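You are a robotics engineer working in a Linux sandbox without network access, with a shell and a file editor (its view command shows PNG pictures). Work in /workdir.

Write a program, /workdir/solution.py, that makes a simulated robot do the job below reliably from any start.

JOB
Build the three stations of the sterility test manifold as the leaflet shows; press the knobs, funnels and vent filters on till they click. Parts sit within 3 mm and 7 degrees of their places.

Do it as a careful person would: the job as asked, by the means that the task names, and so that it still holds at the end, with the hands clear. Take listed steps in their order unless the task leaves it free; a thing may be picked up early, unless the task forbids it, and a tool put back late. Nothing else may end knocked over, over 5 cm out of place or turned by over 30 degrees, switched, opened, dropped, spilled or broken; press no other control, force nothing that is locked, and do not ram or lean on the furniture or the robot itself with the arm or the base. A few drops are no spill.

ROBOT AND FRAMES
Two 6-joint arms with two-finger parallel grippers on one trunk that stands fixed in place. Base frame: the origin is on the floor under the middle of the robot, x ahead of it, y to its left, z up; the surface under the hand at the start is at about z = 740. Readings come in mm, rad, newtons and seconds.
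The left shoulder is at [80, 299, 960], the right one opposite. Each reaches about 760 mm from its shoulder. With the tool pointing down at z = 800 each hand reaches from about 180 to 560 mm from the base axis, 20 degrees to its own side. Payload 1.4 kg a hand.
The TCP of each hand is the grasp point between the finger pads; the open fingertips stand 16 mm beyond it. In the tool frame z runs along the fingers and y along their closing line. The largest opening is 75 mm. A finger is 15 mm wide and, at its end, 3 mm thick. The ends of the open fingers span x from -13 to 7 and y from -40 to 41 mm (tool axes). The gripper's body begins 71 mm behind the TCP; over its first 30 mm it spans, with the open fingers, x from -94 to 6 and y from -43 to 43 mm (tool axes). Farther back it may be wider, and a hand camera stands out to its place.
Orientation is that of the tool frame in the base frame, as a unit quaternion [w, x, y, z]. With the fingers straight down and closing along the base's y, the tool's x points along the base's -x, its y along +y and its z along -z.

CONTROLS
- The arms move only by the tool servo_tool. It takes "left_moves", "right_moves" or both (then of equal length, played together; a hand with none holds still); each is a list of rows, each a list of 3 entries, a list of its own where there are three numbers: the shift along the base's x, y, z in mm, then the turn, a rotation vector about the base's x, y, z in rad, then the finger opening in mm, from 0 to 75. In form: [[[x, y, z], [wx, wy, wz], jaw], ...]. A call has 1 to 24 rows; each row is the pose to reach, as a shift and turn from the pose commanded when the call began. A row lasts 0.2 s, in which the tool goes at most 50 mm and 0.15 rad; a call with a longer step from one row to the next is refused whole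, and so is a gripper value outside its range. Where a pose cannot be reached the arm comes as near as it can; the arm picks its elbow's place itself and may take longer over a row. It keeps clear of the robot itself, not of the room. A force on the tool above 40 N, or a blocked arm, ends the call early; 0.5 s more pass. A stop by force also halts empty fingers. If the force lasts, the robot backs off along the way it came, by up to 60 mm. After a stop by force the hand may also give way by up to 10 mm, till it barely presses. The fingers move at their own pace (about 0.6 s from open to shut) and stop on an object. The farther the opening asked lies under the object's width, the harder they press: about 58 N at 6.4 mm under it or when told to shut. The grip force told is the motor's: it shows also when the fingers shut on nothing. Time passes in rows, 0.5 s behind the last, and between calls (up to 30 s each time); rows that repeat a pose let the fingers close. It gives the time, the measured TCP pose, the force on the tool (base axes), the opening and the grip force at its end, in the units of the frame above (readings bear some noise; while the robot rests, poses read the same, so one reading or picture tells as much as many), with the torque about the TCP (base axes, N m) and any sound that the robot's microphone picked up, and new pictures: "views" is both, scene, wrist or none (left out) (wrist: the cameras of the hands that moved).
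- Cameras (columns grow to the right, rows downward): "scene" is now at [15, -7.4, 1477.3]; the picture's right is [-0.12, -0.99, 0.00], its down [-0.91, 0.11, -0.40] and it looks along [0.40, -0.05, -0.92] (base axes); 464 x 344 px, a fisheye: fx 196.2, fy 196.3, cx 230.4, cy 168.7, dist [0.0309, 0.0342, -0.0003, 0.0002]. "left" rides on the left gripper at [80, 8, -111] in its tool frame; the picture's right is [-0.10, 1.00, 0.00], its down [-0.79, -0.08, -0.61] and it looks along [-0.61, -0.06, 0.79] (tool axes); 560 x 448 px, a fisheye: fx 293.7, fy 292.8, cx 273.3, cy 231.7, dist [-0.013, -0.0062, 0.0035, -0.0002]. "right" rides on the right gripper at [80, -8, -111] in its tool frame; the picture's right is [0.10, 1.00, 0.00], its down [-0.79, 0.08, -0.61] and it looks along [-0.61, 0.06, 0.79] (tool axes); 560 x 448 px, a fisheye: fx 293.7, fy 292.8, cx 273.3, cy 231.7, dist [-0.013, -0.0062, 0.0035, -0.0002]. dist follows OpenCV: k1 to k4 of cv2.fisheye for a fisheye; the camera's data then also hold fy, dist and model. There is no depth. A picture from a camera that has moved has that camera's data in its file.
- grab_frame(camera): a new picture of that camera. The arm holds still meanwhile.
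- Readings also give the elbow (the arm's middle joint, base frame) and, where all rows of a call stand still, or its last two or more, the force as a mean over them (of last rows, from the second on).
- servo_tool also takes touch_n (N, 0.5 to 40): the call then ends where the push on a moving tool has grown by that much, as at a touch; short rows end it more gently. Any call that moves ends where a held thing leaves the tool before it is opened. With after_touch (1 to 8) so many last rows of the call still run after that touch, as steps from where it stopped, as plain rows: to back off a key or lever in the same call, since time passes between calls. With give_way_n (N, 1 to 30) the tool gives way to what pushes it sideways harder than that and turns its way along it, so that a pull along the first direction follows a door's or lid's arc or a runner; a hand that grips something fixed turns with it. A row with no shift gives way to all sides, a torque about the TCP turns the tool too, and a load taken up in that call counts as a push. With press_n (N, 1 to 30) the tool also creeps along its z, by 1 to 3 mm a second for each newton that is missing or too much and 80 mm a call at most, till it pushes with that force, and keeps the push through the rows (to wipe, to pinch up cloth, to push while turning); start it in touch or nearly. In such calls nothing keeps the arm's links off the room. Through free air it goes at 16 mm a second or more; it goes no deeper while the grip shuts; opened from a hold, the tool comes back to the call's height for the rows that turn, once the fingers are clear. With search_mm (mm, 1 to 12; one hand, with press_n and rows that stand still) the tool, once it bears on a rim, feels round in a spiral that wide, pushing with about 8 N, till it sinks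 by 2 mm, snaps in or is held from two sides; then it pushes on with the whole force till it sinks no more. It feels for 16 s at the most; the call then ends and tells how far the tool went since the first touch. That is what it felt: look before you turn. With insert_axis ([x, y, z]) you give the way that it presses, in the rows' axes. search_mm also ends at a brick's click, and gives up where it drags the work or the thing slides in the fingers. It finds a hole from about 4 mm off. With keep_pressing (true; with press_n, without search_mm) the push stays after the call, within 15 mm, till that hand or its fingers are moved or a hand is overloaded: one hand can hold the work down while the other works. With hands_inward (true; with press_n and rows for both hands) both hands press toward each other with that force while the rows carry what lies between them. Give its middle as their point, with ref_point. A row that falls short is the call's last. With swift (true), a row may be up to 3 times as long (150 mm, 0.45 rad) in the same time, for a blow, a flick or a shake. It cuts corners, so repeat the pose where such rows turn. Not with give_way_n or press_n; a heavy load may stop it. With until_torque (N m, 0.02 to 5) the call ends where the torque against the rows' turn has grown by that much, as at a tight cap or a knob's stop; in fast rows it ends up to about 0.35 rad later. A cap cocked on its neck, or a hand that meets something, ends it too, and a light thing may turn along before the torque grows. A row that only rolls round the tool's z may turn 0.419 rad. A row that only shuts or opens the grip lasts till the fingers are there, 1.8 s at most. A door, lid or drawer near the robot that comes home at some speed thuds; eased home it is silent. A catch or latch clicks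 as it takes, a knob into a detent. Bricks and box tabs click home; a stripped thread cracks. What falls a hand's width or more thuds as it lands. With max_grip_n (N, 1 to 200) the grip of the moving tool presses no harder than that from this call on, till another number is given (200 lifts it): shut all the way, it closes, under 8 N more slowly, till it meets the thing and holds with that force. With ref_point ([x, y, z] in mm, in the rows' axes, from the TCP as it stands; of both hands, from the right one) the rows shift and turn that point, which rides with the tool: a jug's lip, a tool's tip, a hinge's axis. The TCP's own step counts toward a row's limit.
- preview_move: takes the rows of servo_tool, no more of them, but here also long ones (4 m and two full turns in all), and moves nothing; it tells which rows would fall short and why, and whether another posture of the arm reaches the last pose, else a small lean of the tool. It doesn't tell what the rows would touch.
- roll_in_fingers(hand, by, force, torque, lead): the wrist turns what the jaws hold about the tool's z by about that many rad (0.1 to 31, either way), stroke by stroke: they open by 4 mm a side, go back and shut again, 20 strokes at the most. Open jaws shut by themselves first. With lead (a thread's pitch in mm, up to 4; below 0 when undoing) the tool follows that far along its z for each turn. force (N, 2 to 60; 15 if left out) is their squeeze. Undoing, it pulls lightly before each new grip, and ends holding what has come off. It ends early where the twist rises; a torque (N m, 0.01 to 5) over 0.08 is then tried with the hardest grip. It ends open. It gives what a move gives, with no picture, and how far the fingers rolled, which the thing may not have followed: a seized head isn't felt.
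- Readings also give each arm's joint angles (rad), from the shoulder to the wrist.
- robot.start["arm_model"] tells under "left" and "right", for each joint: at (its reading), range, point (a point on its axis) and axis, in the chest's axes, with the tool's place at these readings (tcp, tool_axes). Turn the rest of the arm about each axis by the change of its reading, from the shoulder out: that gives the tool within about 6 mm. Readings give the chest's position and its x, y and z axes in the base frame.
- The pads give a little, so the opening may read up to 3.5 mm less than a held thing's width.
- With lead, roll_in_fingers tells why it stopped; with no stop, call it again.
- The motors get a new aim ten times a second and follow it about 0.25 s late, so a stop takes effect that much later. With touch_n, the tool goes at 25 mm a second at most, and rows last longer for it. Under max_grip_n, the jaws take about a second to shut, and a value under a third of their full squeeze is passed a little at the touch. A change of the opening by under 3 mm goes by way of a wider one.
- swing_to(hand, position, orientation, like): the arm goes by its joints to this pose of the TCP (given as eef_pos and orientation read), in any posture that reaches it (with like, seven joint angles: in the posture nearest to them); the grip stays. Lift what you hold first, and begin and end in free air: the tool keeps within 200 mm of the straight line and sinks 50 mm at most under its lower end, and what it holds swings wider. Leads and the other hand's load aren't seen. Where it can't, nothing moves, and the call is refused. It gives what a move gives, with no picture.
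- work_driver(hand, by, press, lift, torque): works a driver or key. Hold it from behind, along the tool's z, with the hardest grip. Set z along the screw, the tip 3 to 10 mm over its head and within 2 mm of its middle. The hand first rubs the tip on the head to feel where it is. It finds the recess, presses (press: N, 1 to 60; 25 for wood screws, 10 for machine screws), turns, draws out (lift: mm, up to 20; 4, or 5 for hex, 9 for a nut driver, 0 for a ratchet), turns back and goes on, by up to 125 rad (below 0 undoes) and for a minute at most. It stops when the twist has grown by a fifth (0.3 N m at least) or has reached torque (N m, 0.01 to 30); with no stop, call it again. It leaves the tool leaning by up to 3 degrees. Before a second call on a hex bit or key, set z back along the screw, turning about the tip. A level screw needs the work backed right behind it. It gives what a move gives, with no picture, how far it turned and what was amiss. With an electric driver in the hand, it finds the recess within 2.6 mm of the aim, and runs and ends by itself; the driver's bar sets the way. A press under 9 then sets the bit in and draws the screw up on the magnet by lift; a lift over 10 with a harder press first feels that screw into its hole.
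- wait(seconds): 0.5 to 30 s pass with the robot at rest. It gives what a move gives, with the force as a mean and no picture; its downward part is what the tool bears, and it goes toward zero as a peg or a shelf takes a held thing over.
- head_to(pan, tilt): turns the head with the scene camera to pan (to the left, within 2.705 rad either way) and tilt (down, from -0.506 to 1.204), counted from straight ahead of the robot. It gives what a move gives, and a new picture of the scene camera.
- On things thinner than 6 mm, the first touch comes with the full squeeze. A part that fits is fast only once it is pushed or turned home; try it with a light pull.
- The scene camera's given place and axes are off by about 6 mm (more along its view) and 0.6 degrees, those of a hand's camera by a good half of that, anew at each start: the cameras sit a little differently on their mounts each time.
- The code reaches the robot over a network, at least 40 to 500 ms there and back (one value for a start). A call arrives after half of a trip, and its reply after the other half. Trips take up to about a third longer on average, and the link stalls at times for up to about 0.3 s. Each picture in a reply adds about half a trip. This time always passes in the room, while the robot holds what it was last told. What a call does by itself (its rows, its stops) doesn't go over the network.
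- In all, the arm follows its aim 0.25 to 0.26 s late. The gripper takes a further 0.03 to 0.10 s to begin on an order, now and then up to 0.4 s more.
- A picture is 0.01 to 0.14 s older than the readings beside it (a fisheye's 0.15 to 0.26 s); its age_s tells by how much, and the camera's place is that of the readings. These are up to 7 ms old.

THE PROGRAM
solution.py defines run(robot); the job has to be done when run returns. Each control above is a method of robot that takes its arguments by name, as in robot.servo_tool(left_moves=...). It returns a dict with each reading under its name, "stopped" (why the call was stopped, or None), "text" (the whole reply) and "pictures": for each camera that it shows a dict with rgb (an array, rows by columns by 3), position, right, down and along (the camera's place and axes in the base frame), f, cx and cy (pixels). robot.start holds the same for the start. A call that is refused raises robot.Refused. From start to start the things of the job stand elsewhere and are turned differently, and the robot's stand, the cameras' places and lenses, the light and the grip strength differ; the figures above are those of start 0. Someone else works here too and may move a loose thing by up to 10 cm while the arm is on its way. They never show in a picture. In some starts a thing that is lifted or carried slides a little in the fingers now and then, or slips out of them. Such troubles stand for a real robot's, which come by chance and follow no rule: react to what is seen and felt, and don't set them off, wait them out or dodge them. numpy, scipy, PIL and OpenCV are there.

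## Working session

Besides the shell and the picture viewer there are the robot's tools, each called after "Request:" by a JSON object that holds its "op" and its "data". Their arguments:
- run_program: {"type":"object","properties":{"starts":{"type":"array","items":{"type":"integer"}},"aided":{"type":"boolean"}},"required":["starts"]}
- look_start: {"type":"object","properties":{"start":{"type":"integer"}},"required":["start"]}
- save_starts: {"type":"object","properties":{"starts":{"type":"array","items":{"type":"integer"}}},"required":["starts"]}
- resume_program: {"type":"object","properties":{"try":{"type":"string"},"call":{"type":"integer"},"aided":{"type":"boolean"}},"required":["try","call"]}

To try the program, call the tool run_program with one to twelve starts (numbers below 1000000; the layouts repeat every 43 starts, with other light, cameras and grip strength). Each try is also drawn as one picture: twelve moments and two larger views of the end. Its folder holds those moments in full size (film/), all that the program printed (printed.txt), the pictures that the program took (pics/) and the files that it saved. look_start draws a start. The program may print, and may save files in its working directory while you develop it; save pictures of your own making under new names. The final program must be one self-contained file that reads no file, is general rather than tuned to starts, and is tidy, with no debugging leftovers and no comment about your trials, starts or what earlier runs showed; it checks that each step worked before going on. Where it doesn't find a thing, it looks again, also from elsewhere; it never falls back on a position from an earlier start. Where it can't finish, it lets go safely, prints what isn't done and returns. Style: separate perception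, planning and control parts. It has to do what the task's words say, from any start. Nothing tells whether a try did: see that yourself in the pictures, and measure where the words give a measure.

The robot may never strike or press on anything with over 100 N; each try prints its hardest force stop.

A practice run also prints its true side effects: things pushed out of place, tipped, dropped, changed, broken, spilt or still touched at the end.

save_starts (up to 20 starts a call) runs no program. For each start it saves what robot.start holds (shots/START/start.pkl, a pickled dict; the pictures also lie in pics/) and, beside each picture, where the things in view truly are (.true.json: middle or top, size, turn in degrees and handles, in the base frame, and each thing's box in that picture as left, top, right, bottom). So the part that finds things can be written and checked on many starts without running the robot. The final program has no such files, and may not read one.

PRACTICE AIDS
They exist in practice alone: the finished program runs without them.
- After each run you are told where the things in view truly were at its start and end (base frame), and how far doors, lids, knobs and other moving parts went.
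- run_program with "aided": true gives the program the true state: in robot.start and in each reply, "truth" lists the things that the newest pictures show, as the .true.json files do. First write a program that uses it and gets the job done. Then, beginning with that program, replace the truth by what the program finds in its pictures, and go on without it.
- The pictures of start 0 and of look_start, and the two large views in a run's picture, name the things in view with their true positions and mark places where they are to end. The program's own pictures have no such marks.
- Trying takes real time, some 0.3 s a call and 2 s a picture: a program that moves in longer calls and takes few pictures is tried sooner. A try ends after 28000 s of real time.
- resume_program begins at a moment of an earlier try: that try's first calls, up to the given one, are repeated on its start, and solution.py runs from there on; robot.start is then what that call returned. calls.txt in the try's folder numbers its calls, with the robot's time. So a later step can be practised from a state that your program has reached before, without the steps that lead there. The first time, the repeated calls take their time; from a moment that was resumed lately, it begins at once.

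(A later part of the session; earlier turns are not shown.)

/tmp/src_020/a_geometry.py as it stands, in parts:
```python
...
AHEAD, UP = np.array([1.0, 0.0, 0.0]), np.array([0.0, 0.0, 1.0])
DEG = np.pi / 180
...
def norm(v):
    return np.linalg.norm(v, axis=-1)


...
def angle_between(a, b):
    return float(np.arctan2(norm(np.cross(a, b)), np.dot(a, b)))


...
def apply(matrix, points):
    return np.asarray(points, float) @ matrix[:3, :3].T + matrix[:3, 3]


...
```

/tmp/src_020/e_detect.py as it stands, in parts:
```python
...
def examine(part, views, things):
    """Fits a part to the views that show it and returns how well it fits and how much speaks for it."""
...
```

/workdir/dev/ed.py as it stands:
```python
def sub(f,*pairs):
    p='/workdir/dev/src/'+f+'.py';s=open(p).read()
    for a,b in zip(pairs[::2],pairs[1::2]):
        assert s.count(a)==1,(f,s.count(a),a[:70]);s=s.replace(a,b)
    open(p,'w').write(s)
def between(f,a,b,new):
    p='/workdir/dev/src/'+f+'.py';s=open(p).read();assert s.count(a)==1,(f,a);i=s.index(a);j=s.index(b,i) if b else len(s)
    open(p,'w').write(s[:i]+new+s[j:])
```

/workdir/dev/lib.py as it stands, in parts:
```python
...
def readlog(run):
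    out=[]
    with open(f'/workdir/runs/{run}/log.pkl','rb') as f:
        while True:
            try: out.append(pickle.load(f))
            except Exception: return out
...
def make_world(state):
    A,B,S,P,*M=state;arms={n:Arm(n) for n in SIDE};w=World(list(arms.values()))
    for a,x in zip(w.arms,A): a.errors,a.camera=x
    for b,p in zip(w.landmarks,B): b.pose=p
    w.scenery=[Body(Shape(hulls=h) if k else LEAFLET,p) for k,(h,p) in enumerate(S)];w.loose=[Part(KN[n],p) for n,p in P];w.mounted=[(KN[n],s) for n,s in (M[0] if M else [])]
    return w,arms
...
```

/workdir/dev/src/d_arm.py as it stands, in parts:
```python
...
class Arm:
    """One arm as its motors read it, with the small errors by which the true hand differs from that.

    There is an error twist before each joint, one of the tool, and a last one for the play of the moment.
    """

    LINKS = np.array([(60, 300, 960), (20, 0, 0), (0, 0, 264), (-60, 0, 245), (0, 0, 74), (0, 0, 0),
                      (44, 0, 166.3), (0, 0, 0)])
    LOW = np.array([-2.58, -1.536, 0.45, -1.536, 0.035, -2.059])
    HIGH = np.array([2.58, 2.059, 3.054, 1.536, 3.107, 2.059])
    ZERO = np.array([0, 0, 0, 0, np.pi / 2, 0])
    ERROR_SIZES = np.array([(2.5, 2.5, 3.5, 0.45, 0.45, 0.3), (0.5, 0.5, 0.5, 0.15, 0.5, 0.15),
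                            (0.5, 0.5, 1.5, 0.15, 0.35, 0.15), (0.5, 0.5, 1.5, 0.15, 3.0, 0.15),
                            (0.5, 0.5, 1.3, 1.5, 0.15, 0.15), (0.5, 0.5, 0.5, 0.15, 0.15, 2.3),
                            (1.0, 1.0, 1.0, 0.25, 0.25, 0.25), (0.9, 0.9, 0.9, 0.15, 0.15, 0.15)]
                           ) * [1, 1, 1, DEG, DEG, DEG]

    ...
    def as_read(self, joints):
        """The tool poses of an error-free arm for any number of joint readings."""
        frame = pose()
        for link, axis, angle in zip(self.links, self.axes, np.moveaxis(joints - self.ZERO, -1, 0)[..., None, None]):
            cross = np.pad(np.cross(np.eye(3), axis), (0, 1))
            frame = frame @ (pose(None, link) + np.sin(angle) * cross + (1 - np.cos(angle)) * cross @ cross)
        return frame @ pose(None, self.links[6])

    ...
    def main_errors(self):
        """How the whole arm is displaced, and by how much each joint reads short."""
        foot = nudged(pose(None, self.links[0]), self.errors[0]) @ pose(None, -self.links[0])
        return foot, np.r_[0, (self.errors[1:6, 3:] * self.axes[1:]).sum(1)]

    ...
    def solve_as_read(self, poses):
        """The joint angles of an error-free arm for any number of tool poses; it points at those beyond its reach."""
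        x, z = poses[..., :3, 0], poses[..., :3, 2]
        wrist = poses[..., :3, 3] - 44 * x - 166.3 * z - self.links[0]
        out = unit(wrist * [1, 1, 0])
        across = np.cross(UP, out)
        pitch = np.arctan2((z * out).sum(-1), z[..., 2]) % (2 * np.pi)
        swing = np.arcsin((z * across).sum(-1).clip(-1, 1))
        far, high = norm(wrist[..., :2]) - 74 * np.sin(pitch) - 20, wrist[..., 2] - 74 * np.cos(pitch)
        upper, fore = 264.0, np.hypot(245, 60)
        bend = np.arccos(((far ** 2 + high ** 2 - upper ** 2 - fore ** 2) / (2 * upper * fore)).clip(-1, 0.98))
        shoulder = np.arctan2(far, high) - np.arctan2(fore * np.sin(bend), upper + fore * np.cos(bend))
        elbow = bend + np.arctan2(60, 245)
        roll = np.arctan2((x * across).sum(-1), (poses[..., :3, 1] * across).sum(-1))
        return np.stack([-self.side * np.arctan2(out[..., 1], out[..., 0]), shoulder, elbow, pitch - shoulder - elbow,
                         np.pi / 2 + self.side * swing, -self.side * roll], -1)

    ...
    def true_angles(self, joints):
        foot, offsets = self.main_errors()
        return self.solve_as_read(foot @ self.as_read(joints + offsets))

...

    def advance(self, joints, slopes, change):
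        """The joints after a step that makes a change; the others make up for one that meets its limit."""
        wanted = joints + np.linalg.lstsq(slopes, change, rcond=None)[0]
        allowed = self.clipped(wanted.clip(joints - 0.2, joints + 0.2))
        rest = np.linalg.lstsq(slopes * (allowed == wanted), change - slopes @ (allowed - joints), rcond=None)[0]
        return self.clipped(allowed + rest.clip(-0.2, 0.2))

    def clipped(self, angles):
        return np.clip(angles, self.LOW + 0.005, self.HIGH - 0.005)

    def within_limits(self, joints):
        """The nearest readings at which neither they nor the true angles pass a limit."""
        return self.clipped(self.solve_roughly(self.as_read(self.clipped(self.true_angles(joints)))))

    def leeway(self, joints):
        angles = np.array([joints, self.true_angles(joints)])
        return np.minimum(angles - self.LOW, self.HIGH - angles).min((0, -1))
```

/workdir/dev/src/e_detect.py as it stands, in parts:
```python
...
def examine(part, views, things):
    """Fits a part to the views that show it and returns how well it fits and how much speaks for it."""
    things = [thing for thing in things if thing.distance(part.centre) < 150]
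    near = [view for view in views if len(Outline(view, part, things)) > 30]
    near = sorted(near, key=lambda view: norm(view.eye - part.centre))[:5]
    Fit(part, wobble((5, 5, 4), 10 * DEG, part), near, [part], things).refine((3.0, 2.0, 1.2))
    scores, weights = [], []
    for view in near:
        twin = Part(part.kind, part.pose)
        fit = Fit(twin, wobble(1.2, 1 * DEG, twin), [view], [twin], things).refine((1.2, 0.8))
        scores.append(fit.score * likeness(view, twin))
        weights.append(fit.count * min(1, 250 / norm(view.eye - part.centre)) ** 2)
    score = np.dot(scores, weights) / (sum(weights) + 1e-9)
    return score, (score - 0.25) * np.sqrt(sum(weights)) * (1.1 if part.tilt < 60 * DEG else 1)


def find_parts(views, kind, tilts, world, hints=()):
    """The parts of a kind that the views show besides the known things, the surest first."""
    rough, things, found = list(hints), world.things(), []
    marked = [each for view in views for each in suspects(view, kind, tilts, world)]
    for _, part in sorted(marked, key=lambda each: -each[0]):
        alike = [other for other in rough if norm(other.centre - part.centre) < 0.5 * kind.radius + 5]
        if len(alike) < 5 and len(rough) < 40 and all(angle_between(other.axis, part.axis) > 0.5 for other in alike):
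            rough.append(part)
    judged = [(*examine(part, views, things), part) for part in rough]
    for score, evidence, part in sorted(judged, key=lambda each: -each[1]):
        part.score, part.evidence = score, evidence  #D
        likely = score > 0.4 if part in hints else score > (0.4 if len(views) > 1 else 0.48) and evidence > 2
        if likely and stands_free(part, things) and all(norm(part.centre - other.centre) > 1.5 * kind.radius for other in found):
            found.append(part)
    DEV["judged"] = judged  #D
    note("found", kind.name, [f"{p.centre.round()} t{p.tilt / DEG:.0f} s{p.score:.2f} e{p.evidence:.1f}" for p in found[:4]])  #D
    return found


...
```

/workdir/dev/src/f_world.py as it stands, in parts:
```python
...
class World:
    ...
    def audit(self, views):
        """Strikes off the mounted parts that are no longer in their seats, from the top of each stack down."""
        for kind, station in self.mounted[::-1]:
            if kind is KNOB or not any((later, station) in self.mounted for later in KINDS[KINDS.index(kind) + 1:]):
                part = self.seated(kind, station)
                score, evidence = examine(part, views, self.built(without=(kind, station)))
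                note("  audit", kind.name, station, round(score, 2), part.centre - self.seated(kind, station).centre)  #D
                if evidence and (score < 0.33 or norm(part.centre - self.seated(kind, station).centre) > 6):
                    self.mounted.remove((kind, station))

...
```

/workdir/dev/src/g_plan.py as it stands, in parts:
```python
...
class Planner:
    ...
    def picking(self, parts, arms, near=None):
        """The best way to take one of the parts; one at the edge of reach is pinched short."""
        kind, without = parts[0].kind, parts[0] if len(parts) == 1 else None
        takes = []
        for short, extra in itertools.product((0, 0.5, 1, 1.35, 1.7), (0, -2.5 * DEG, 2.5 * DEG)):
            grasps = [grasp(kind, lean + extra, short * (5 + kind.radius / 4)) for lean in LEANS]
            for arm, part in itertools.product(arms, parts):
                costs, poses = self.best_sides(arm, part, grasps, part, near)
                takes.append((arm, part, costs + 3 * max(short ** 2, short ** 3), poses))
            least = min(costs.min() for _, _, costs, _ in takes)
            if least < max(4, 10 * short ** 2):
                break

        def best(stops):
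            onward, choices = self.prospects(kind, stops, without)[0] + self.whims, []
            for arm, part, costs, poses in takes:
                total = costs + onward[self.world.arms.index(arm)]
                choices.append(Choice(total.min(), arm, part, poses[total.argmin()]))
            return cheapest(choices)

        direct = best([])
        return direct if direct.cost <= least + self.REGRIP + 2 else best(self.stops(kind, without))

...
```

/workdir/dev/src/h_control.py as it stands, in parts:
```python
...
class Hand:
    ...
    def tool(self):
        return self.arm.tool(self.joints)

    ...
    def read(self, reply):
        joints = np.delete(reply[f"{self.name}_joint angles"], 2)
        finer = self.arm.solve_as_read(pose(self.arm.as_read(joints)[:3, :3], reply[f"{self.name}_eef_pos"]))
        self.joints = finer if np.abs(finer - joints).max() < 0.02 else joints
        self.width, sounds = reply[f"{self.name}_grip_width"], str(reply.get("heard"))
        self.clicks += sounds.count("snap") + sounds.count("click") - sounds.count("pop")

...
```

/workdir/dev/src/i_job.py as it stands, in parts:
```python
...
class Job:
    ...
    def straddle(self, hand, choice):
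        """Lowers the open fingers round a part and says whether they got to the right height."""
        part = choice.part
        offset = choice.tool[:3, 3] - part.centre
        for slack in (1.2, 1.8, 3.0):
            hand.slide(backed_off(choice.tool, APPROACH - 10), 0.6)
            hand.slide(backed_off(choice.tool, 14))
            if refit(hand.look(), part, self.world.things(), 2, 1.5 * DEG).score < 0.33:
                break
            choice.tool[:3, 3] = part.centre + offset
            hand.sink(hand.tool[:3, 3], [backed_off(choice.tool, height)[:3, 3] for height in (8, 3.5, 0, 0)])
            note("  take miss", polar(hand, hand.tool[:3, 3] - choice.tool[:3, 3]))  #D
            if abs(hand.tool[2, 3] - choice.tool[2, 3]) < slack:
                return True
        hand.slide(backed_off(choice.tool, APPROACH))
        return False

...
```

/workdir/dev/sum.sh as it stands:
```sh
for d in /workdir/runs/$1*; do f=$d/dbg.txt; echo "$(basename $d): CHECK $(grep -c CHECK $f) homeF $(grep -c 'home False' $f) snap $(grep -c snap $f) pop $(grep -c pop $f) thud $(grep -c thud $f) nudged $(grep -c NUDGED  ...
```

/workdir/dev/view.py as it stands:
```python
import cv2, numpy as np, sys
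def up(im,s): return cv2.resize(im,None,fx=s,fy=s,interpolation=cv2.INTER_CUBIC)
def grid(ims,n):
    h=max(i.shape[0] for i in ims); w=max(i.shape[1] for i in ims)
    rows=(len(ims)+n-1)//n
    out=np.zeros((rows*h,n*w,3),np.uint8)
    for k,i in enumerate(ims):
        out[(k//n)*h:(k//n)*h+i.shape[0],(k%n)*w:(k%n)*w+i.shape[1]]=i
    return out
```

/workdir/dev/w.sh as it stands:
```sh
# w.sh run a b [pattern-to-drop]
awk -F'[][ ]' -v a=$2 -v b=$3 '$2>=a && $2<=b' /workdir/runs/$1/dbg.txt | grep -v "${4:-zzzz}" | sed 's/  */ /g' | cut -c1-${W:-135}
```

Request:
{"op": "run_program", "data": {"starts": [17,60,29,21,22,12]}}

```text
start 17: the program ran to its end; ended at 2131 s after 664 calls; force stops 0; side effects: none; picture: runs/022_start17/film.png
truly, at the start (base frame, mm): filter manifold middle [547.0, 57.0, 766.0], turned -90.0 degrees; filter base middle [411.0, 529.0, 758.0], turned 75.0 degrees; membrane disc middle [488.0, 378.0, 753.0], turned 163.0 degrees; funnel lid middle [475.0, -325.0, 758.0], turned -44.0 degrees; filter base middle [772.0, 439.0, 758.0], turned -1.0 degrees; membrane disc middle [746.0, 302.0, 747.0], turned -174.0 degrees; funnel lid middle [412.0, -414.0, 752.0], turned 73.0 degrees; filter base middle [422.0, 128.0, 758.0], turned 17.0 degrees; membrane disc middle [338.0, 114.0, 747.0], turned -141.0 degrees; funnel lid middle [590.0, -440.0, 752.0], turned -176.0 degrees; valve knob middle [397.0, 370.0, 761.0], turned -12.0 degrees; filter funnel middle [346.0, -148.0, 774.0], turned 102.0 degrees; vent filter middle [671.0, -203.0, 752.0], turned 139.0 degrees; valve knob middle [456.0, 312.0, 761.0], turned -128.0 degrees; filter funnel middle [449.0, -199.0, 780.0], turned 146.0 degrees; vent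 filter middle [345.0, -38.0, 752.0], turned 21.0 degrees
truly, at the end (base frame, mm): filter manifold middle [547.0, 57.0, 766.0], turned -90.0 degrees; filter base middle [558.0, 141.0, 791.0], turned 19.0 degrees; membrane disc middle [488.0, 378.0, 753.0], turned 163.0 degrees; funnel lid middle [475.0, -325.0, 758.0], turned -44.0 degrees; filter base middle [787.0, 448.0, 758.0], turned 40.0 degrees; membrane disc middle [746.0, 302.0, 747.0], turned -174.0 degrees; funnel lid middle [412.0, -414.0, 752.0], turned 73.0 degrees; filter base middle [557.0, 56.0, 791.0], turned 17.0 degrees; membrane disc middle [338.0, 114.0, 747.0], turned -141.0 degrees; funnel lid middle [590.0, -440.0, 752.0], turned -176.0 degrees; filter funnel middle [346.0, -148.0, 774.0], turned 102.0 degrees; vent filter middle [671.0, -203.0, 752.0], turned 139.0 degrees; filter funnel middle [449.0, -199.0, 780.0], turned 146.0 degrees; filter funnel middle [568.0, -313.0, 780.0], turned -168.0 degrees; vent filter middle [334.0, -273.0, 752.0], turned 127.0 degrees; filter base board middle [510.0, 330.0, 753.0], turned -90.0 degrees
the filter base was not gripped
things have moved round the filter base
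no filter base can be taken as things stand
no filter base can be taken as things stand
no filter base can be taken as things stand
no filter base can be taken as things stand
no filter base can be taken as things stand
no filter base can be taken as things stand
no filter base can be taken as things stand
no filter base can be taken as things stand
no filter base can be taken as things stand
not done: the filter base of station 3
not done: the membrane disc of station 1
not done: the membrane disc of station 2
not done: the membrane disc of station 3
not done: the filter funnel of station 1
not done: the filter funnel of station 2
not done: the filter funnel of station 3
not done: the funnel lid of station 1
not done: the funnel lid of station 2
not done: the funnel lid of station 3
not done: the vent filter of station 1
not done: the vent filter of station 2
not done: the vent filter of station 3

start 60: the program ran to its end; ended at 1174 s after 695 calls; force stops 0; side effects: none; picture: runs/022_start60/film.png
truly, at the start (base frame, mm): filter manifold middle [547.0, 57.0, 766.0], turned -90.0 degrees; filter base middle [411.0, 529.0, 758.0], turned 75.0 degrees; membrane disc middle [488.0, 378.0, 753.0], turned 163.0 degrees; funnel lid middle [475.0, -325.0, 758.0], turned -44.0 degrees; filter base middle [772.0, 439.0, 758.0], turned -1.0 degrees; membrane disc middle [745.0, 302.0, 747.0], turned -174.0 degrees; funnel lid middle [412.0, -414.0, 752.0], turned 73.0 degrees; filter base middle [422.0, 129.0, 758.0], turned 17.0 degrees; membrane disc middle [338.0, 114.0, 747.0], turned -141.0 degrees; funnel lid middle [590.0, -440.0, 752.0], turned -176.0 degrees; valve knob middle [397.0, 370.0, 761.0], turned -12.0 degrees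; filter funnel middle [346.0, -148.0, 774.0], turned 102.0 degrees; vent filter middle [671.0, -203.0, 752.0], turned 139.0 degrees; valve knob middle [456.0, 312.0, 761.0], turned -128.0 degrees; filter funnel middle [449.0, -199.0, 780.0], turned 146.0 degrees; vent filter middle [345.0, -38.0, 752.0], turned 21.0 degrees
truly, at the end (base frame, mm): filter manifold middle [547.0, 57.0, 766.0], turned -90.0 degrees; filter base middle [557.0, 57.0, 791.0], turned 19.0 degrees; funnel lid middle [558.0, -27.0, 875.0], turned -4.0 degrees; filter base middle [557.0, -28.0, 791.0], turned -26.0 degrees; funnel lid middle [558.0, 142.0, 875.0], turned 170.0 degrees; filter base middle [557.0, 142.0, 791.0], turned 24.0 degrees; funnel lid middle [557.0, 56.0, 875.0], turned -159.0 degrees; valve knob middle [499.0, 142.0, 787.0], turned -44.0 degrees; filter funnel middle [557.0, 142.0, 835.0], turned 141.0 degrees; vent filter middle [558.0, -27.0, 891.0], turned 156.0 degrees; valve knob middle [499.0, -28.0, 787.0], turned -143.0 degrees; filter funnel middle [557.0, 57.0, 835.0], turned 138.0 degrees; vent filter middle [558.0, 142.0, 891.0], turned 76.0 degrees; valve knob middle [499.0, 57.0, 787.0], turned 159.0 degrees; filter funnel middle [557.0, -28.0, 835.0], turned -136.0 degrees; vent filter middle [557.0, 56.0, 891.0], turned 159.0 degrees
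the fingers do not get round the membrane disc
the membrane disc does not go into its seat

start 29: the program ran to its end; ended at 936 s after 538 calls; force stops 0; side effects: none; picture: runs/022_start29/film.png
truly, at the start (base frame, mm): filter manifold middle [430.0, 100.0, 766.0], turned -90.0 degrees; filter base middle [491.0, 413.0, 765.0], turned 79.0 degrees; membrane disc middle [249.0, 496.0, 747.0], turned -24.0 degrees; funnel lid middle [588.0, -207.0, 752.0], turned 112.0 degrees; filter base middle [301.0, 574.0, 758.0], turned 64.0 degrees; membrane disc middle [310.0, 401.0, 753.0], turned -56.0 degrees; funnel lid middle [471.0, -222.0, 758.0], turned -162.0 degrees; filter base middle [631.0, 470.0, 758.0], turned 107.0 degrees; membrane disc middle [314.0, 131.0, 747.0], turned -175.0 degrees; funnel lid middle [380.0, -80.0, 758.0], turned 156.0 degrees; valve knob middle [610.0, 379.0, 755.0], turned -178.0 degrees; filter funnel middle [363.0, -348.0, 774.0], turned 14.0 degrees; vent filter middle [238.0, 76.0, 752.0], turned -113.0 degrees; valve knob middle [544.0, 95.0, 755.0], turned -90.0 degrees; filter funnel middle [585.0, -314.0, 774.0], turned 168.0 degrees; vent filter middle [537.0, -33.0, 752.0], turned -157.0 degrees
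truly, at the end (base frame, mm): filter manifold middle [430.0, 100.0, 766.0], turned -90.0 degrees; filter base middle [440.0, 100.0, 791.0], turned -24.0 degrees; funnel lid middle [440.0, 100.0, 875.0], turned 145.0 degrees; filter base middle [440.0, 184.0, 791.0], turned -2.0 degrees; funnel lid middle [440.0, 15.0, 875.0], turned -130.0 degrees; filter base middle [440.0, 15.0, 791.0], turned 59.0 degrees; funnel lid middle [440.0, 184.0, 875.0], turned 172.0 degrees; filter funnel middle [440.0, 15.0, 835.0], turned 61.0 degrees; vent filter middle [440.0, 100.0, 891.0], turned -59.0 degrees; valve knob middle [382.0, 100.0, 787.0], turned -99.0 degrees; filter funnel middle [440.0, 100.0, 835.0], turned -136.0 degrees; vent filter middle [440.0, 15.0, 891.0], turned -155.0 degrees; valve knob middle [382.0, 185.0, 787.0], turned 171.0 degrees; filter funnel middle [440.0, 184.0, 835.0], turned 18.0 degrees; vent filter middle [440.0, 184.0, 891.0], turned -84.0 degrees; filter base board middle [410.0, 380.0, 753.0], turned -90.0 degrees

start 21: the program ran to its end; ended at 1079 s after 591 calls; force stops 0; side effects: none; picture: runs/022_start21/film.png
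truly, at the start (base frame, mm): filter manifold middle [481.0, 55.0, 766.0], turned -87.0 degrees; filter base middle [319.0, 112.0, 758.0], turned 86.0 degrees; membrane disc middle [449.0, 537.0, 747.0], turned 143.0 degrees; funnel lid middle [458.0, -175.0, 758.0], turned -52.0 degrees; filter base middle [353.0, 399.0, 764.0], turned -85.0 degrees; membrane disc middle [449.0, 234.0, 753.0], turned 63.0 degrees; funnel lid middle [453.0, -292.0, 758.0], turned -94.0 degrees; filter base middle [621.0, 514.0, 758.0], turned -56.0 degrees; membrane disc middle [742.0, 398.0, 747.0], turned 63.0 degrees; funnel lid middle [353.0, -227.0, 759.0], turned -175.0 degrees; valve knob middle [294.0, 391.0, 755.0], turned 82.0 degrees; filter funnel middle [591.0, -139.0, 779.0], turned 28.0 degrees; vent filter middle [590.0, 84.0, 752.0], turned -94.0 degrees; valve knob middle [290.0, 500.0, 755.0], turned -131.0 degrees; filter funnel middle [354.0, -65.0, 774.0], turned -4.0 degrees; vent filter middle [334.0, 18.0, 752.0], turned 162.0 degrees
truly, at the end (base frame, mm): filter manifold middle [481.0, 55.0, 766.0], turned -87.0 degrees; filter base middle [491.0, 56.0, 791.0], turned 93.0 degrees; funnel lid middle [491.0, 56.0, 875.0], turned -29.0 degrees; filter base middle [487.0, 140.0, 791.0], turned -124.0 degrees; funnel lid middle [496.0, -30.0, 875.0], turned -70.0 degrees; filter base middle [495.0, -29.0, 791.0], turned -119.0 degrees; funnel lid middle [487.0, 140.0, 875.0], turned -143.0 degrees; filter funnel middle [491.0, 56.0, 835.0], turned 91.0 degrees; vent filter middle [496.0, -30.0, 891.0], turned -71.0 degrees; valve knob middle [429.0, 138.0, 787.0], turned 165.0 degrees; filter funnel middle [487.0, 140.0, 835.0], turned 28.0 degrees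; vent filter middle [487.0, 140.0, 891.0], turned -143.0 degrees; valve knob middle [433.0, 53.0, 787.0], turned -24.0 degrees; filter funnel middle [495.0, -29.0, 835.0], turned 97.0 degrees; vent filter middle [491.0, 56.0, 891.0], turned -154.0 degrees; filter base board middle [460.0, 330.0, 753.0], turned -90.0 degrees
things have moved round the filter funnel

start 22: the program ran to its end; ended at 1114 s after 602 calls; force stops 0; side effects: none; picture: runs/022_start22/film.png
truly, at the start (base frame, mm): filter manifold middle [548.0, 12.0, 766.0], turned -88.0 degrees; filter base middle [529.0, 463.0, 758.0], turned 130.0 degrees; membrane disc middle [618.0, 330.0, 753.0], turned -177.0 degrees; funnel lid middle [422.0, -79.0, 752.0], turned 173.0 degrees; filter base middle [348.0, 410.0, 758.0], turned 50.0 degrees; membrane disc middle [553.0, 267.0, 753.0], turned 159.0 degrees; funnel lid middle [368.0, -242.0, 756.0], turned 169.0 degrees; filter base middle [416.0, 40.0, 758.0], turned -127.0 degrees; membrane disc middle [359.0, 228.0, 747.0], turned -139.0 degrees; funnel lid middle [348.0, -346.0, 752.0], turned 135.0 degrees; valve knob middle [533.0, 200.0, 761.0], turned -18.0 degrees; filter funnel middle [685.0, -261.0, 774.0], turned -89.0 degrees; vent filter middle [523.0, -272.0, 758.0], turned 34.0 degrees; valve knob middle [725.0, 314.0, 755.0], turned 156.0 degrees; filter funnel middle [671.0, -423.0, 774.0], turned -104.0 degrees; vent filter middle [476.0, -465.0, 752.0], turned 42.0 degrees
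truly, at the end (base frame, mm): filter manifold middle [548.0, 12.0, 766.0], turned -88.0 degrees; filter base middle [555.0, 97.0, 791.0], turned 89.0 degrees; funnel lid middle [555.0, 97.0, 875.0], turned -165.0 degrees; filter base middle [558.0, 12.0, 791.0], turned -5.0 degrees; funnel lid middle [558.0, 12.0, 875.0], turned -128.0 degrees; filter base middle [561.0, -73.0, 791.0], turned -143.0 degrees; funnel lid middle [561.0, -73.0, 875.0], turned 151.0 degrees; valve knob middle [496.0, 95.0, 787.0], turned -26.0 degrees; filter funnel middle [558.0, 12.0, 835.0], turned -50.0 degrees; vent filter middle [555.0, 97.0, 891.0], turned 74.0 degrees; valve knob middle [503.0, -75.0, 787.0], turned 124.0 degrees; filter funnel middle [561.0, -73.0, 835.0], turned -72.0 degrees; vent filter middle [561.0, -73.0, 891.0], turned 112.0 degrees; valve knob middle [500.0, 10.0, 787.0], turned 76.0 degrees; filter funnel middle [555.0, 97.0, 835.0], turned 65.0 degrees; vent filter middle [558.0, 12.0, 891.0], turned -178.0 degrees

start 12: the program ran to its end; ended at 1090 s after 657 calls; force stops 0; side effects: none; picture: runs/022_start12/film.png
truly, at the start (base frame, mm): filter manifold middle [480.0, 0.0, 766.0], turned -90.0 degrees; filter base middle [425.0, 483.0, 758.0], turned 5.0 degrees; membrane disc middle [347.0, 393.0, 753.0], turned 47.0 degrees; funnel lid middle [604.0, -329.0, 756.0], turned 179.0 degrees; filter base middle [454.0, 181.0, 764.0], turned 71.0 degrees; membrane disc middle [613.0, 356.0, 747.0], turned -58.0 degrees; funnel lid middle [336.0, -275.0, 758.0], turned -131.0 degrees; filter base middle [583.0, 218.0, 764.0], turned 115.0 degrees; membrane disc middle [674.0, 435.0, 747.0], turned 8.0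 degrees; funnel lid middle [505.0, -488.0, 752.0], turned 110.0 degrees; valve knob middle [276.0, 199.0, 755.0], turned 81.0 degrees; filter funnel middle [590.0, -43.0, 774.0], turned 83.0 degrees; vent filter middle [314.0, 88.0, 752.0], turned 81.0 degrees; valve knob middle [439.0, 269.0, 761.0], turned 169.0 degrees; filter funnel middle [630.0, -470.0, 774.0], turned 28.0 degrees; vent filter middle [335.0, -44.0, 752.0], turned -72.0 degrees
truly, at the end (base frame, mm): filter manifold middle [480.0, 0.0, 766.0], turned -90.0 degrees; filter base middle [490.0, 85.0, 791.0], turned -51.0 degrees; funnel lid middle [489.0, 1.0, 875.0], turned -141.0 degrees; filter base middle [490.0, 0.0, 791.0], turned 79.0 degrees; funnel lid middle [489.0, 85.0, 875.0], turned -146.0 degrees; funnel lid middle [489.0, -85.0, 875.0], turned 158.0 degrees; filter funnel middle [490.0, 85.0, 835.0], turned 84.0 degrees; vent filter middle [489.0, -85.0, 891.0], turned 59.0 degrees; valve knob middle [432.0, 85.0, 787.0], turned 137.0 degrees; filter funnel middle [490.0, 0.0, 835.0], turned 100.0 degrees; vent filter middle [489.0, 85.0, 891.0], turned -49.0 degrees; valve knob middle [432.0, 0.0, 787.0], turned 101.0 degrees; filter funnel middle [490.0, -85.0, 835.0], turned 82.0 degrees; filter funnel board middle [460.0, -280.0, 747.0], turned -90.0 degrees; filter base board middle [460.0, 280.0, 753.0], turned -90.0 degrees
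things have moved round the filter funnel
```

```bash
cd /workdir/dev && sh sum.sh 022; grep -n -A14 "fetch filter base [123][0-9]" ../runs/022_start17/dbg.txt | sed 's/  */ /g' | cut -c1-170 | head -24;  grep -n -A22 "fetch filter base [123][0-9]" ../runs/022_start60/dbg.txt | sed 's/  */ /g'| cut -c1-170 | head -26
```

```text
022_start12: CHECK 18 homeF 0 snap 9 pop 0 thud 0 nudged 9 stage2 22 setdown 2 nopath 1 setback 1 auditmin 0.0
022_start17: CHECK 5 homeF 0 snap 3 pop 0 thud 0 nudged 0 stage2 5 setdown 0 nopath 0 setback 11 auditmin 0.51
022_start21: CHECK 18 homeF 0 snap 9 pop 0 thud 0 nudged 3 stage2 20 setdown 0 nopath 2 setback 1 auditmin 0.53
022_start22: CHECK 18 homeF 0 snap 9 pop 0 thud 0 nudged 4 stage2 19 setdown 2 nopath 0 setback 0 auditmin 0.52
022_start29: CHECK 18 homeF 0 snap 9 pop 0 thud 0 nudged 1 stage2 18 setdown 0 nopath 0 setback 0 auditmin 0.64
022_start60: CHECK 18 homeF 0 snap 9 pop 0 thud 0 nudged 6 stage2 26 setdown 1 nopath 0 setback 2 auditmin 0.47
167:[157 340s] ===== fetch filter base 19.3 left [772.26 439.83 741.39] [-0.16 1.43 0.59 0.11 1.76 0.22]
168-[159 346s] refit filter base pic 159 score 0.46 like 1.00 n 241 tilt 2.5 [775.29 443.89 741.38] [ 3.04 4.06 -0.02 0.38 -0.09 0.02]
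169-[159 346s] found filter base ['[775. 444. 766.] t1 s0.46 e3.6']
170-[159 346s] replan filter base 29.0 left [775.08 443.84 741.12] [-0.16 1.41 0.62 0.12 1.76 0.21]
171-[162 351s] refit filter base pic 162 score 0.43 like 1.00 n 200 tilt 2.0 [774.53 443.75 742.54] [-0.55 -0.09 1.43 -1.11 -0.43 -0.03]
172-[163 353s] take miss [-3.62 -0.6 0.65]
173-[164 355s] closed 0.0 54.9
174-[166 359s] SETBACK the filter base was not gripped
175:[166 359s] ===== fetch filter base 26.8 left [774.53 443.75 742.54] [-0.17 1.42 0.63 0.05 1.75 0.22]
176-[168 367s] refit filter base pic 168 score 0.48 like 1.00 n 225 tilt 0.8 [785.69 452.64 740.98] [11.16 8.89 -1.56 0.9 2.51 -0.01]
177-[168 367s] found filter base ['[787. 453. 765.] t0 s0.49 e4.0']
178-[168 367s] SETBACK things have moved round the filter base
179-[168 367s] SETBACK no filter base can be taken as things stand
180-[170 376s] overview [(0.59, array([556.43, 60.7 , 743.13])), (0.65, array([517.33, 333.51, 743.28])), (0.63, array([ 521.23, -226.2 , 741.92])), (0.75, array([739.02,
181-[197 449s] register left board pic 172 score 0.57 n 231 surprise 0.7 [ 3.73 0.88 0.17 0. -0.06 0.52]
182-[197 449s] register manifold pic 176 score 0.49 n 1265 surprise 1.8 [ 6.13 2.95 0.31 0.04 -0.2 0.1 ]
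183-[197 449s] register left board pic 176 score 0.57 n 422 surprise 0.5 [-0.95 0.15 0.06 0.04 -0.01 -0.2 ]
184-[197 449s] register manifold pic 183 score 0.53 n 1127 surprise 1.5 [-0.16 1. -0.42 -0.02 -0.1 0.14]
185-[197 449s] register left board pic 183 score 0.59 n 528 surprise 1.4 [ 0.15 -0.49 0.22 -0.04 0.13 0.14]
186-[197 449s] register manifold pic 178 score 0.59 n 1098 surprise 2.3 [ 1.27 -1.4 0.6 0.08 0.18 -0.16]
187-[197 449s] register left board pic 178 score 0.62 n 179 surprise 1.2 [ 0.14 0.09 0.48 0.08 -0.04 -0.06]
188-[197 449s] register manifold pic 190 score 0.60 n 883 surprise 1.0 [ 0.2 1.51 -1.1 -0.11 -0.05 -0.21]
189-[197 449s] register right board pic 190 score 0.69 n 314 surprise 1.2 [ 6.8 2.39 0.62 -0.07 0.02 0.24]
239:[195 368s] ===== fetch filter base 21.6 left [770.9 440.37 741.09] [-0.16 1.43 0.59 0.13 1.75 0.21]
240-[197 374s] refit filter base pic 197 score 0.49 like 1.00 n 225 tilt 0.5 [771.13 444. 740.86] [ 0.23 3.63 -0.23 -0.6 1.41 -0.01]
241-[197 374s] replan filter base 21.2 left [771.13 444. 740.86] [-0.17 1.47 0.52 0.14 1.75 0.2 ]
242-[200 383s] refit filter base pic 200 score 0.48 like 1.00 n 147 tilt 0.9 [772.02 444.76 741.55] [ 0.89 0.76 0.69 -0.22 0.81 -0.01]
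243-[202 386s] take miss [-11.04 -0.02 -7.67]
244-[205 389s] refit filter base pic 205 score 0.44 like 1.00 n 162 tilt 1.0 [772.1 444.42 741.1 ] [ 0.08 -0.35 -0.45 -0.1 0.05 0. ]
245-[207 392s] take miss [-8.92 -1. -6.28]
246-[210 394s] refit filter base pic 210 score 0.48 like 1.00 n 134 tilt 1.6 [773.02 443.69 741.44] [ 0.92 -0.73 0.34 -0.57 0.13 0. ]
247-[211 396s] take miss [-8.02 -1.07 -0.63]
248-[212 397s] closed 49.8 54.9
249-[213 399s] ===== deliver 7.1 85.0 [557.21 -27.44 772. ] [ 0.74 0.87 1.6 -0.21 2.14 0.52] slant 58
250-[216 414s] register manifold pic 216 score 0.54 n 1072 surprise 2.0 [ 1.31 0.7 -0.14 0.22 -0.06 -0.18]
251-[216 414s] held pic 216 score 0.60 n 132 in tool [-0.23 -0.58 -0.96 0.57 -1.79 -0.36]
252-[219 417s] register manifold pic 219 score 0.53 n 994 surprise 1.6 [ 1.33 -0.46 0.2 0.04 -0.08 0.1 ]
253-[219 417s] held pic 219 score 0.63 n 132 in tool [-0.2 -0.07 0.2 0.03 0.01 -0.04]
254-[219 417s] stage1 off [0.24 0.25 0.37] tilt 0.6
255-[222 420s] register manifold pic 222 score 0.49 n 944 surprise 1.1 [-0.24 0.04 -0.13 0.08 -0.03 -0.19]
256-[222 420s] held pic 222 score 0.63 n 126 in tool [ 0.14 0.01 -0.14 -0.02 0. 0.02]
257-[222 420s] stage2 off [-1.06 -1.75 0.62] tilt 0.2 bias [-0.26 -0.15 -0. ]
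258-[223 422s] entered [ 0.32 -0.63 16.89] of 20.0 force [ 1.7 -0.6 -1.6]
259-[224 424s] slid [ 1.92 2.19 14.71] force [ 6.4 -2.7 -6.8]
260-[225 425s] pressed 4 [-0.73 0.67 11.85] force [ 0.4 -0. -4. ]
261-[228 428s] register manifold pic 228 score 0.50 n 962 surprise 4.6 [-0.29 -0.51 -0.79 0.03 -0.38 -0.04]
```

```bash
cd /workdir/dev && cat > q11.py <<'EOF'
exec(open('lib.py').read())
run,a,b=sys.argv[1],int(sys.argv[2]),int(sys.argv[3]);L=readlog(run);n=0
np.set_printoptions(precision=3)
for i,r in enumerate(L):
    if r[0]=='world': W=r[2]
    if r[0]=='call': n=r[1]
    if r[0]=='move' and a<=n<=b:
        w,arms=make_world(W);A=arms[r[1]];aim=r[4][-1];j=L[i+1][1]
        f=lambda T:f'r{norm((T[:3,3]-A.links[0])[:2]):.1f} z{T[2,3]:.1f} s{angle_between(-T[:3,2],UP)/DEG:.1f}'
        print(n,r[5],'aim',aim[1:4],A.true_angles(aim)[2].round(2),f(A.as_read(aim)),'| got',j[1:4],A.true_angles(j)[2].round(2),f(A.as_read(j)),'| true',f(A.tool(j)))
print(A.main_errors()[0][:3,3],A.errors[0,:3],A.main_errors()[1])
EOF
python3 q11.py 022_start60 196 212; python3 q11.py 022_start17 158 164; cat sh.py
```

```text
196 route aim [1.344 0.594 0.227] 0.45 r702.1 z818.2 s56.6 | got [1.327 0.618 0.214] 0.49 r701.6 z821.5 s56.9 | true r697.0 z813.8 s56.0
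198 slide aim [1.376 0.592 0.179] 0.45 r705.3 z804.6 s57.5 | got [1.371 0.606 0.167] 0.48 r705.3 z804.3 s57.7 | true r700.6 z796.5 s56.7
199 slide aim [1.418 0.592 0.139] 0.45 r705.3 z783.7 s57.5 | got [1.395 0.617 0.124] 0.49 r706.2 z790.9 s58.1 | true r701.4 z783.2 s57.2
201 creep aim [1.425 0.592 0.146] 0.45 r702.9 z777.4 s56.7 | got [1.402 0.626 0.125] 0.51 r703.1 z782.9 s57.3 | true r698.2 z775.3 s56.4
202 creep aim [1.442 0.592 0.135] 0.45 r701.7 z768.3 s56.4 | got [1.426 0.613 0.125] 0.49 r701.4 z771.8 s56.7 | true r696.3 z764.3 s55.8
203 slide aim [1.361 0.592 0.184] 0.45 r707.0 z814.3 s58.1 | got [1.382 0.558 0.207] 0.44 r706.8 z810.5 s57.6 | true r702.2 z802.7 s56.7
204 slide aim [1.417 0.592 0.14 ] 0.45 r705.5 z784.4 s57.5 | got [1.407 0.588 0.145] 0.45 r707.0 z791.7 s57.9 | true r702.3 z783.9 s57.0
206 creep aim [1.427 0.592 0.141] 0.45 r703.4 z777.0 s56.8 | got [1.421 0.591 0.141] 0.45 r704.6 z781.3 s57.2 | true r699.7 z773.7 s56.3
207 creep aim [1.442 0.592 0.131] 0.45 r702.4 z768.9 s56.6 | got [1.44  0.581 0.14 ] 0.44 r703.5 z772.8 s56.8 | true r698.5 z765.3 s55.9
208 slide aim [1.362 0.593 0.183] 0.45 r706.9 z814.0 s58.2 | got [1.359 0.618 0.167] 0.49 r704.8 z807.9 s57.7 | true r700.1 z800.1 s56.8
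209 slide aim [1.417 0.592 0.142] 0.46 r704.9 z783.4 s57.4 | got [1.404 0.605 0.146] 0.48 r703.8 z786.4 s57.1 | true r698.9 z778.8 s56.2
211 creep aim [1.434 0.592 0.128] 0.45 r704.1 z774.3 s57.2 | got [1.426 0.596 0.127] 0.46 r705.2 z778.9 s57.5 | true r700.2 z771.3 s56.6
212 take aim [1.434 0.592 0.128] 0.45 r704.1 z774.3 s57.2 | got [1.436 0.583 0.121] 0.44 r707.0 z778.2 s58.0 | true r702.1 z770.5 s57.1
[22.815 -5.338 -0.411] [ 5.847 -4.316  0.179] [ 0.     0.025  0.003  0.015  0.029 -0.058]
158 route aim [1.334 0.625 0.188] 0.45 r703.6 z818.6 s57.6 | got [1.328 0.628 0.185] 0.46 r704.3 z821.8 s58.0 | true r702.0 z813.7 s56.7
160 slide aim [1.354 0.625 0.185] 0.45 r701.0 z805.5 s56.8 | got [1.349 0.634 0.178] 0.47 r701.1 z806.0 s56.8 | true r698.6 z798.1 s55.6
161 slide aim [1.392 0.625 0.139] 0.45 r702.5 z787.6 s57.2 | got [1.38  0.635 0.138] 0.47 r702.7 z791.9 s57.4 | true r700.1 z784.0 s56.1
163 creep aim [1.404 0.625 0.142] 0.45 r700.0 z779.1 s56.4 | got [1.393 0.641 0.133] 0.48 r699.8 z781.0 s56.5 | true r697.1 z773.2 s55.3
164 take aim [1.404 0.625 0.142] 0.45 r700.0 z779.1 s56.4 | got [1.396 0.649 0.127] 0.5 r698.6 z777.2 s56.3 | true r695.8 z769.5 s55.1
[23.711 -4.728 -0.718] [ 7.351 -3.761 -0.138] [ 0.     0.024  0.004  0.014  0.027 -0.062]
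exec(open('lib.py').read())
# usage: sh.py [c] run:pic ... ; draws all fits of those pictures
ims=[];crop='c' in sys.argv
for a in sys.argv[1:]:
    if ':' not in a: continue
    run,ns=a.split(':');L=readlog(run)
    for n in map(int,ns.split(',')):
        R=[r[1] for r in L if r[0]=='fit' and r[1]['pic']==n and r[1]['who']!='fit_camera']
        if not R: ims.append(label(load_view(run,n).rgb[::-1,::-1,::-1].copy(),n));continue
        v,B,O=restore(run,R[-1]);v.screens=v.screens[:1];allB=[b for r in R[::-1] for b in restore(run,r)[1]]
        if crop: ims+=[label(draw(v,allB,6,crop=1,size=300,gamma=.7),f'{n} {R[-1]["score"]:.2f}')]
        else: ims.append(label(draw(v,allB,2,size=560),n))
cv2.imwrite('../v/a.png',grid(ims,4 if crop else 3 if len(ims)>4 else 2))
```

```bash
cd /workdir/dev && grep "audit" ../runs/022_start12/dbg.txt | cut -c1-100; sh w.sh 022_start60 228 460 "overview\|board\|register\|held pic\|refit\|replan\|stage1" | cut -c1-118 | head -90
```

```text
[656 1078s]   audit vent filter 0.0 0.0 [0. 0. 0.]
[656 1078s]   audit vent filter 85.0 0.58 [-0.62 -0.26  0.91]
[656 1078s]   audit vent filter -85.0 0.6 [-0.52  0.77  0.86]
[656 1078s]   audit valve knob 85.0 0.62 [0.04 0.04 0.37]
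[656 1078s]   audit valve knob 0.0 0.65 [ 0.32 -0.02  0.04]
[656 1078s]   audit valve knob -85.0 0.64 [0.27 0.09 0.2 ]
[228 428s] ON RIM? [ 0. 0.51 13.41]
[231 431s] CHECK filter base home True clicked 0
[231 431s] ===== fetch membrane disc 2.9 left [338.38 114.17 739.44] [ 0.57 0.42 2.27 0.09 1.4 -0.32]
[239 444s] take miss [ 0.63 -0.29 -0.17]
[240 445s] closed 37.5 39.0
[241 447s] ===== deliver 1.0 -85.0 [557.92 142.17 804.5 ] [0.3 0.88 1.16 0.7 1.54 0.08] slant 22
[249 458s] stage2 off [2.29 1.6 3.46] tilt 0.8 bias [-0.25 0.02 0. ]
[258 468s] stage2 off [-0.52 2.84 -0.23] tilt 0.4 bias [-0.24 0.02 0. ]
[267 478s] stage2 off [-1.01 0.02 -0.24] tilt 1.0 bias [ 0.72 -0.06 -0. ]
[268 480s] entered [-0.09 0.43 1.06] of 4.0 force [ 0.4 -0.2 -0.2]
[269 481s] slid [0.4 0.48 0.86] force [ 0.8 -0.4 -2.4]
[270 482s] pressed 4 [-0.27 0.76 0.2 ] force [ 0.1 -0. -3.9]
[274 487s] CHECK membrane disc home True clicked 0
[274 487s] ===== fetch membrane disc 3.7 left [489.67 378.91 744.52] [-0.21 0.6 2.01 -0.02 1.51 0. ]
[282 498s] take miss [-1.15 -0.69 0.7 ]
[283 499s] closed 37.5 39.0
[284 501s] ===== deliver 1.2 0.0 [556.86 57.96 804.5 ] [0.45 0.9 1.16 0.58 1.55 0.09] slant 28
[292 512s] stage2 off [-0.44 -0.13 0.69] tilt 0.9 bias [-0.26 0.01 0. ]
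[293 514s] entered [ 0.79 -0.35 0.39] of 4.0 force [ 0.5 -0.2 -0.9]
[294 515s] slid [ 0.83 -0.5 0.19] force [ 1. -0.4 -2.2]
[295 516s] pressed 4 [ 0.12 -0.61 -0.77] force [-0.1 0.1 -3.3]
[299 520s] CHECK membrane disc home True clicked 0
[299 520s] ===== fetch membrane disc 15.9 left [745.25 302.55 740.44] [0.01 1.38 0.65 0.27 1.65 0.16]
[305 535s] take miss [-9.97 -0.51 -3.82]
[310 540s] take miss [-9.24 -0.48 -5.87]
[314 545s] take miss [-8.94 -0.98 -5.7 ]
[315 547s] SETBACK the fingers do not get round the membrane disc
[315 547s] ===== fetch membrane disc 16.1 left [747.24 304.91 740.55] [0.01 1.37 0.67 0.22 1.66 0.15]
[323 560s] take miss [ 0.73 -1.21 -0.69]
[324 562s] closed 37.5 39.0
[325 564s] ===== deliver 3.8 85.0 [556.5 -27.64 804.5 ] [ 0.55 0.82 1.45 0.04 1.43 -0.03] slant 46
[333 575s] stage2 off [ 1.13 -2.64 -0.58] tilt 0.4 bias [-0.29 0.05 0. ]
[342 585s] stage2 off [ 1.37 -0.84 2.53] tilt 1.0 bias [-0.29 0.05 0. ]
[343 588s] entered [ 1.57 -1.16 2.59] of 4.0 force [ 1.3 -0.7 -1.7]
[344 589s] NUDGED [ 0.69 -1.06 -0.33]
[346 590s] ON RIM? [ 2.85 -0.98 2.48]
[355 600s] stage2 off [-0.48 1.54 -0.58] tilt 8.1 bias [ 0.87 -0.17 -0. ]
[364 610s] stage2 off [-0.27 2.57 -2.95] tilt 6.5 bias [-1.26 0.26 0. ]
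[366 613s] SETBACK the membrane disc does not go into its seat
[366 613s] ===== deliver 5.7 85.0 [556.76 -27.02 804.5 ] [0.73 0.92 1.3 0.2 2.19 0.7 ] slant 53
[374 624s] stage2 off [-1.94 -1. -1.62] tilt 2.6 bias [ 0.24 0.18 -0. ]
[383 634s] stage2 off [-0.04 -0.21 0.83] tilt 0.7 bias [ 1.42 1.08 -0. ]
[384 636s] entered [4.15 0.83 4.3 ] of 4.0 force [ 0.7 -0.3 -1.5]
[385 638s] NUDGED [3.3 0.22 3.31]
[387 639s] ON RIM? [ 4.75 -0.6 5.77]
[396 648s] stage2 off [ 0.13 -0.5 -2.07] tilt 1.2 bias [-1.76 -1.3 0. ]
[397 650s] entered [-0.43 -1.61 2.01] of 4.0 force [ 0.8 -0.2 -1.6]
[398 652s] NUDGED [-0.85 -2.58 0.31]
[400 653s] ON RIM? [-1.04 -2.21 1.77]
[401 655s] slid [-0.45 -2.29 1.71] force [ 0.8 -0.4 -1.4]
[402 656s] pressed 4 [-1.2 -2.88 0.33] force [ 0.5 -0.1 -4.8]
[406 660s] CHECK membrane disc home True clicked 0
[406 660s] ===== fetch filter funnel 0.6 left [ 346.9 -148.31 739.37] [1. 0.94 1.17 0.61 1.53 0.09]
[414 672s] take miss [-0.75 -0.9 -0.25]
[415 674s] closed 53.3 54.8
[416 675s] ===== deliver 0.4 -85.0 [556.92 143.11 800.7 ] [0.3 0.82 1.16 0.74 1.54 0.08] slant 23
[424 687s] stage2 off [-0.1 -0.47 -0.47] tilt 0.7 bias [-0.24 0.01 0. ]
[425 689s] entered [0.47 0.26 2.76] of 8.0 force [ 0.5 -0.2 -1.5]
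[426 690s] slid [ 0.93 -0.06 -0.03] force [ 0.8 -0.3 -2.4]
[427 692s] EXTRA {'heard': 'snap'}
[427 692s] pressed 8 [-0.99 0.61 -2.56] force [-0.3 0.1 -5.8]
[431 696s] CHECK filter funnel home True clicked 1
[431 696s] ===== fetch filter funnel 1.5 right [ 570.77 -311.81 744.48] [-0.02 0.8 1.48 0.38 1.57 -0.03]
[440 712s] take miss [-0.07 -0.44 0.29]
[441 713s] closed 53.9 54.8
[442 715s] ===== deliver 1.0 85.0 [557.56 -27.35 800.7 ] [ 0.49 0.97 0.93 0.74 1.54 -0.06] slant 30
[450 726s] stage2 off [ 0.05 -0.41 -0.55] tilt 0.4 bias [-0.26 0.02 0. ]
[451 728s] entered [-1.7 0.32 0.41] of 8.0 force [-0.4 0.2 0.9]
[452 730s] slid [-1.07 0.62 -0.06] force [ 0. 0.4 -0.5]
[453 731s] EXTRA {'heard': 'snap'}
[453 731s] pressed 8 [-2.91 2.5 -2.78] force [-0.3 0.2 -6.9]
[457 736s] CHECK filter funnel home True clicked 1
[457 736s] ===== fetch filter funnel 3.6 left [ 450.92 -198.98 745.86] [0.9 1.17 0.79 0.49 1.48 0. ]
```

```bash
cd /workdir/dev && cat > /tmp/x.py <<'EOF'
from ed import *
between('d_arm','    def advance(self','    def within_limits','''    def advance(self, joints, slopes, change):
        """The joints after a short step toward making a change; the others make up for one that meets its limit."""
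        def step(free, wanted):
            whole = np.linalg.lstsq(slopes * free, wanted, rcond=None)[0]
            return whole / max(1, np.abs(whole).max() / 0.2)

        excess, first = self.true_angles(joints) - joints, joints + step(True, change)
        stuck = self.clipped(first, excess) != first
        limited = np.where(stuck, self.clipped(first, excess), joints)
        return self.clipped(limited + step(~stuck, change - slopes @ (limited - joints)), excess)

    def clipped(self, angles, excess=0):
        """Angles that keep within the limits, also with an excess added."""
        return np.clip(angles, self.LOW + 0.005 - np.minimum(excess, 0), self.HIGH - 0.005 - np.maximum(excess, 0))

''')
sub('d_arm','LOW = np.array([-2.58, -1.536, 0.45,','LOW = np.array([-2.58, -1.536, 0.42,','.clip(-1, 0.98))','.clip(-1, 0.99))')
sub('e_detect','''returns how well it fits and how much speaks for it."""''','''returns how well it fits and how much of it they show."""''',
'''    score = np.dot(scores, weights) / (sum(weights) + 1e-9)
    return score, (score - 0.25) * np.sqrt(sum(weights)) * (1.1 if part.tilt < 60 * DEG else 1)
''','''    return np.dot(scores, weights) / (sum(weights) + 1e-9), sum(weights)
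''','''    judged = [(*examine(part, views, things), part) for part in rough]
''','''    judged = []
    for part in rough:
        score, shown = examine(part, views, things)
        judged.append((score, (score - 0.25) * np.sqrt(shown) * (1.1 if part.tilt < 60 * DEG else 1), part))
''')
sub('f_world','score, evidence = examine(','score, shown = examine(','if evidence and (score < 0.33','if shown > 60 and (score < 0.33','round(score, 2), part.centre','round(score, 2), round(shown), part.centre')
sub('g_plan','(0, 0.5, 1, 1.35, 1.7)','(0, 0.5, 1, 1.35)','3 * max(short ** 2, short ** 3)','3 * max(short ** 2, short ** 4)')
sub('i_job','''says whether they got to the right height."""''','''says whether they got to the right height and far enough."""''',
'''            if abs(hand.tool[2, 3] - choice.tool[2, 3]) < slack:
''','''            short = norm((apply(hand.tool, (0, 0, 11)) - part.centre)[:2])
            if abs(hand.tool[2, 3] - choice.tool[2, 3]) < slack and short < 8 + 0.38 * part.kind.radius:
''')
EOF
python3 - < /tmp/x.py; cat > st2.py <<'EOF'
import glob,re,sys,numpy as np,collections
np.set_printoptions(precision=2,suppress=True,linewidth=200)
R=[]
for f in sorted(sum([glob.glob(f'../runs/{a}*/dbg.txt') for a in sys.argv[1:]],[])):
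    for l in open(f):
        if '===== fetch' in l: hand='L' if ' left ' in l else 'R'
        if '===== deliver' in l: j=np.array(re.findall(r'\[([^\]]*)\]',l)[2].split(),float);sl=int(l.split()[-1])
        if 'stage2' in l: R.append((f.split('/')[2],hand,j,sl,np.array(re.findall(r'\[([^\]]*)\]',l)[1].split(),float)))
def show(key):
    G=collections.defaultdict(list)
    for r in R: G[key(r)].append(r[4])
    for k in sorted(G):
        v=np.array(G[k])
        if len(v)>2: print(k,len(v),v.mean(0),v.std(0),'bad',int((np.hypot(v[:,0],v[:,1])>2.2).sum()))
show(lambda r:'elbow %.1f'%(round(r[2][2]/0.2)*0.2));show(lambda r:'slant %02d'%(r[3]//15*15))
G=collections.Counter((r[0],r[1]) for r in R if np.hypot(*r[4][:2])>2.2);print(G)
EOF
python3 st2.py 019 02
```

```text
elbow 0.8 20 [-0.68  0.92 -1.22] [1.19 0.71 2.35] bad 6
elbow 1.0 75 [-0.04  0.16  0.23] [0.86 0.59 2.04] bad 2
elbow 1.2 137 [-0.01  0.16  0.37] [0.92 0.78 1.41] bad 7
elbow 1.4 100 [-0.01  0.19 -0.07] [0.84 0.77 1.35] bad 4
elbow 1.6 87 [0.15 0.12 0.07] [0.78 0.68 0.99] bad 3
elbow 1.8 49 [0.32 0.07 0.23] [0.6  0.66 0.94] bad 1
elbow 2.0 19 [ 0.16  0.25 -0.33] [0.43 0.52 0.69] bad 0
elbow 2.2 7 [-0.04 -0.05  0.17] [0.51 0.49 0.62] bad 0
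slant 00 89 [0.26 0.14 0.13] [0.8  0.63 1.  ] bad 2
slant 15 299 [0.01 0.17 0.1 ] [0.82 0.69 1.36] bad 12
slant 30 91 [-0.14  0.33  0.11] [0.98 0.76 2.08] bad 7
slant 45 17 [-0.11 -0.18  0.05] [0.84 1.24 1.51] bad 2
Counter({('020_start11', 'L'): 4, ('022_start60', 'L'): 4, ('020_start2', 'R'): 3, ('022_start12', 'R'): 2, ('022_start21', 'L'): 2, ('019_start18', 'L'): 1, ('019_start18', 'R'): 1, ('019_start3', 'R'): 1, ('020_start13', 'R'): 1, ('020_start5', 'L'): 1, ('021_start24', 'R'): 1, ('021_start25', 'L'): 1, ('022_start12', 'L'): 1})
```

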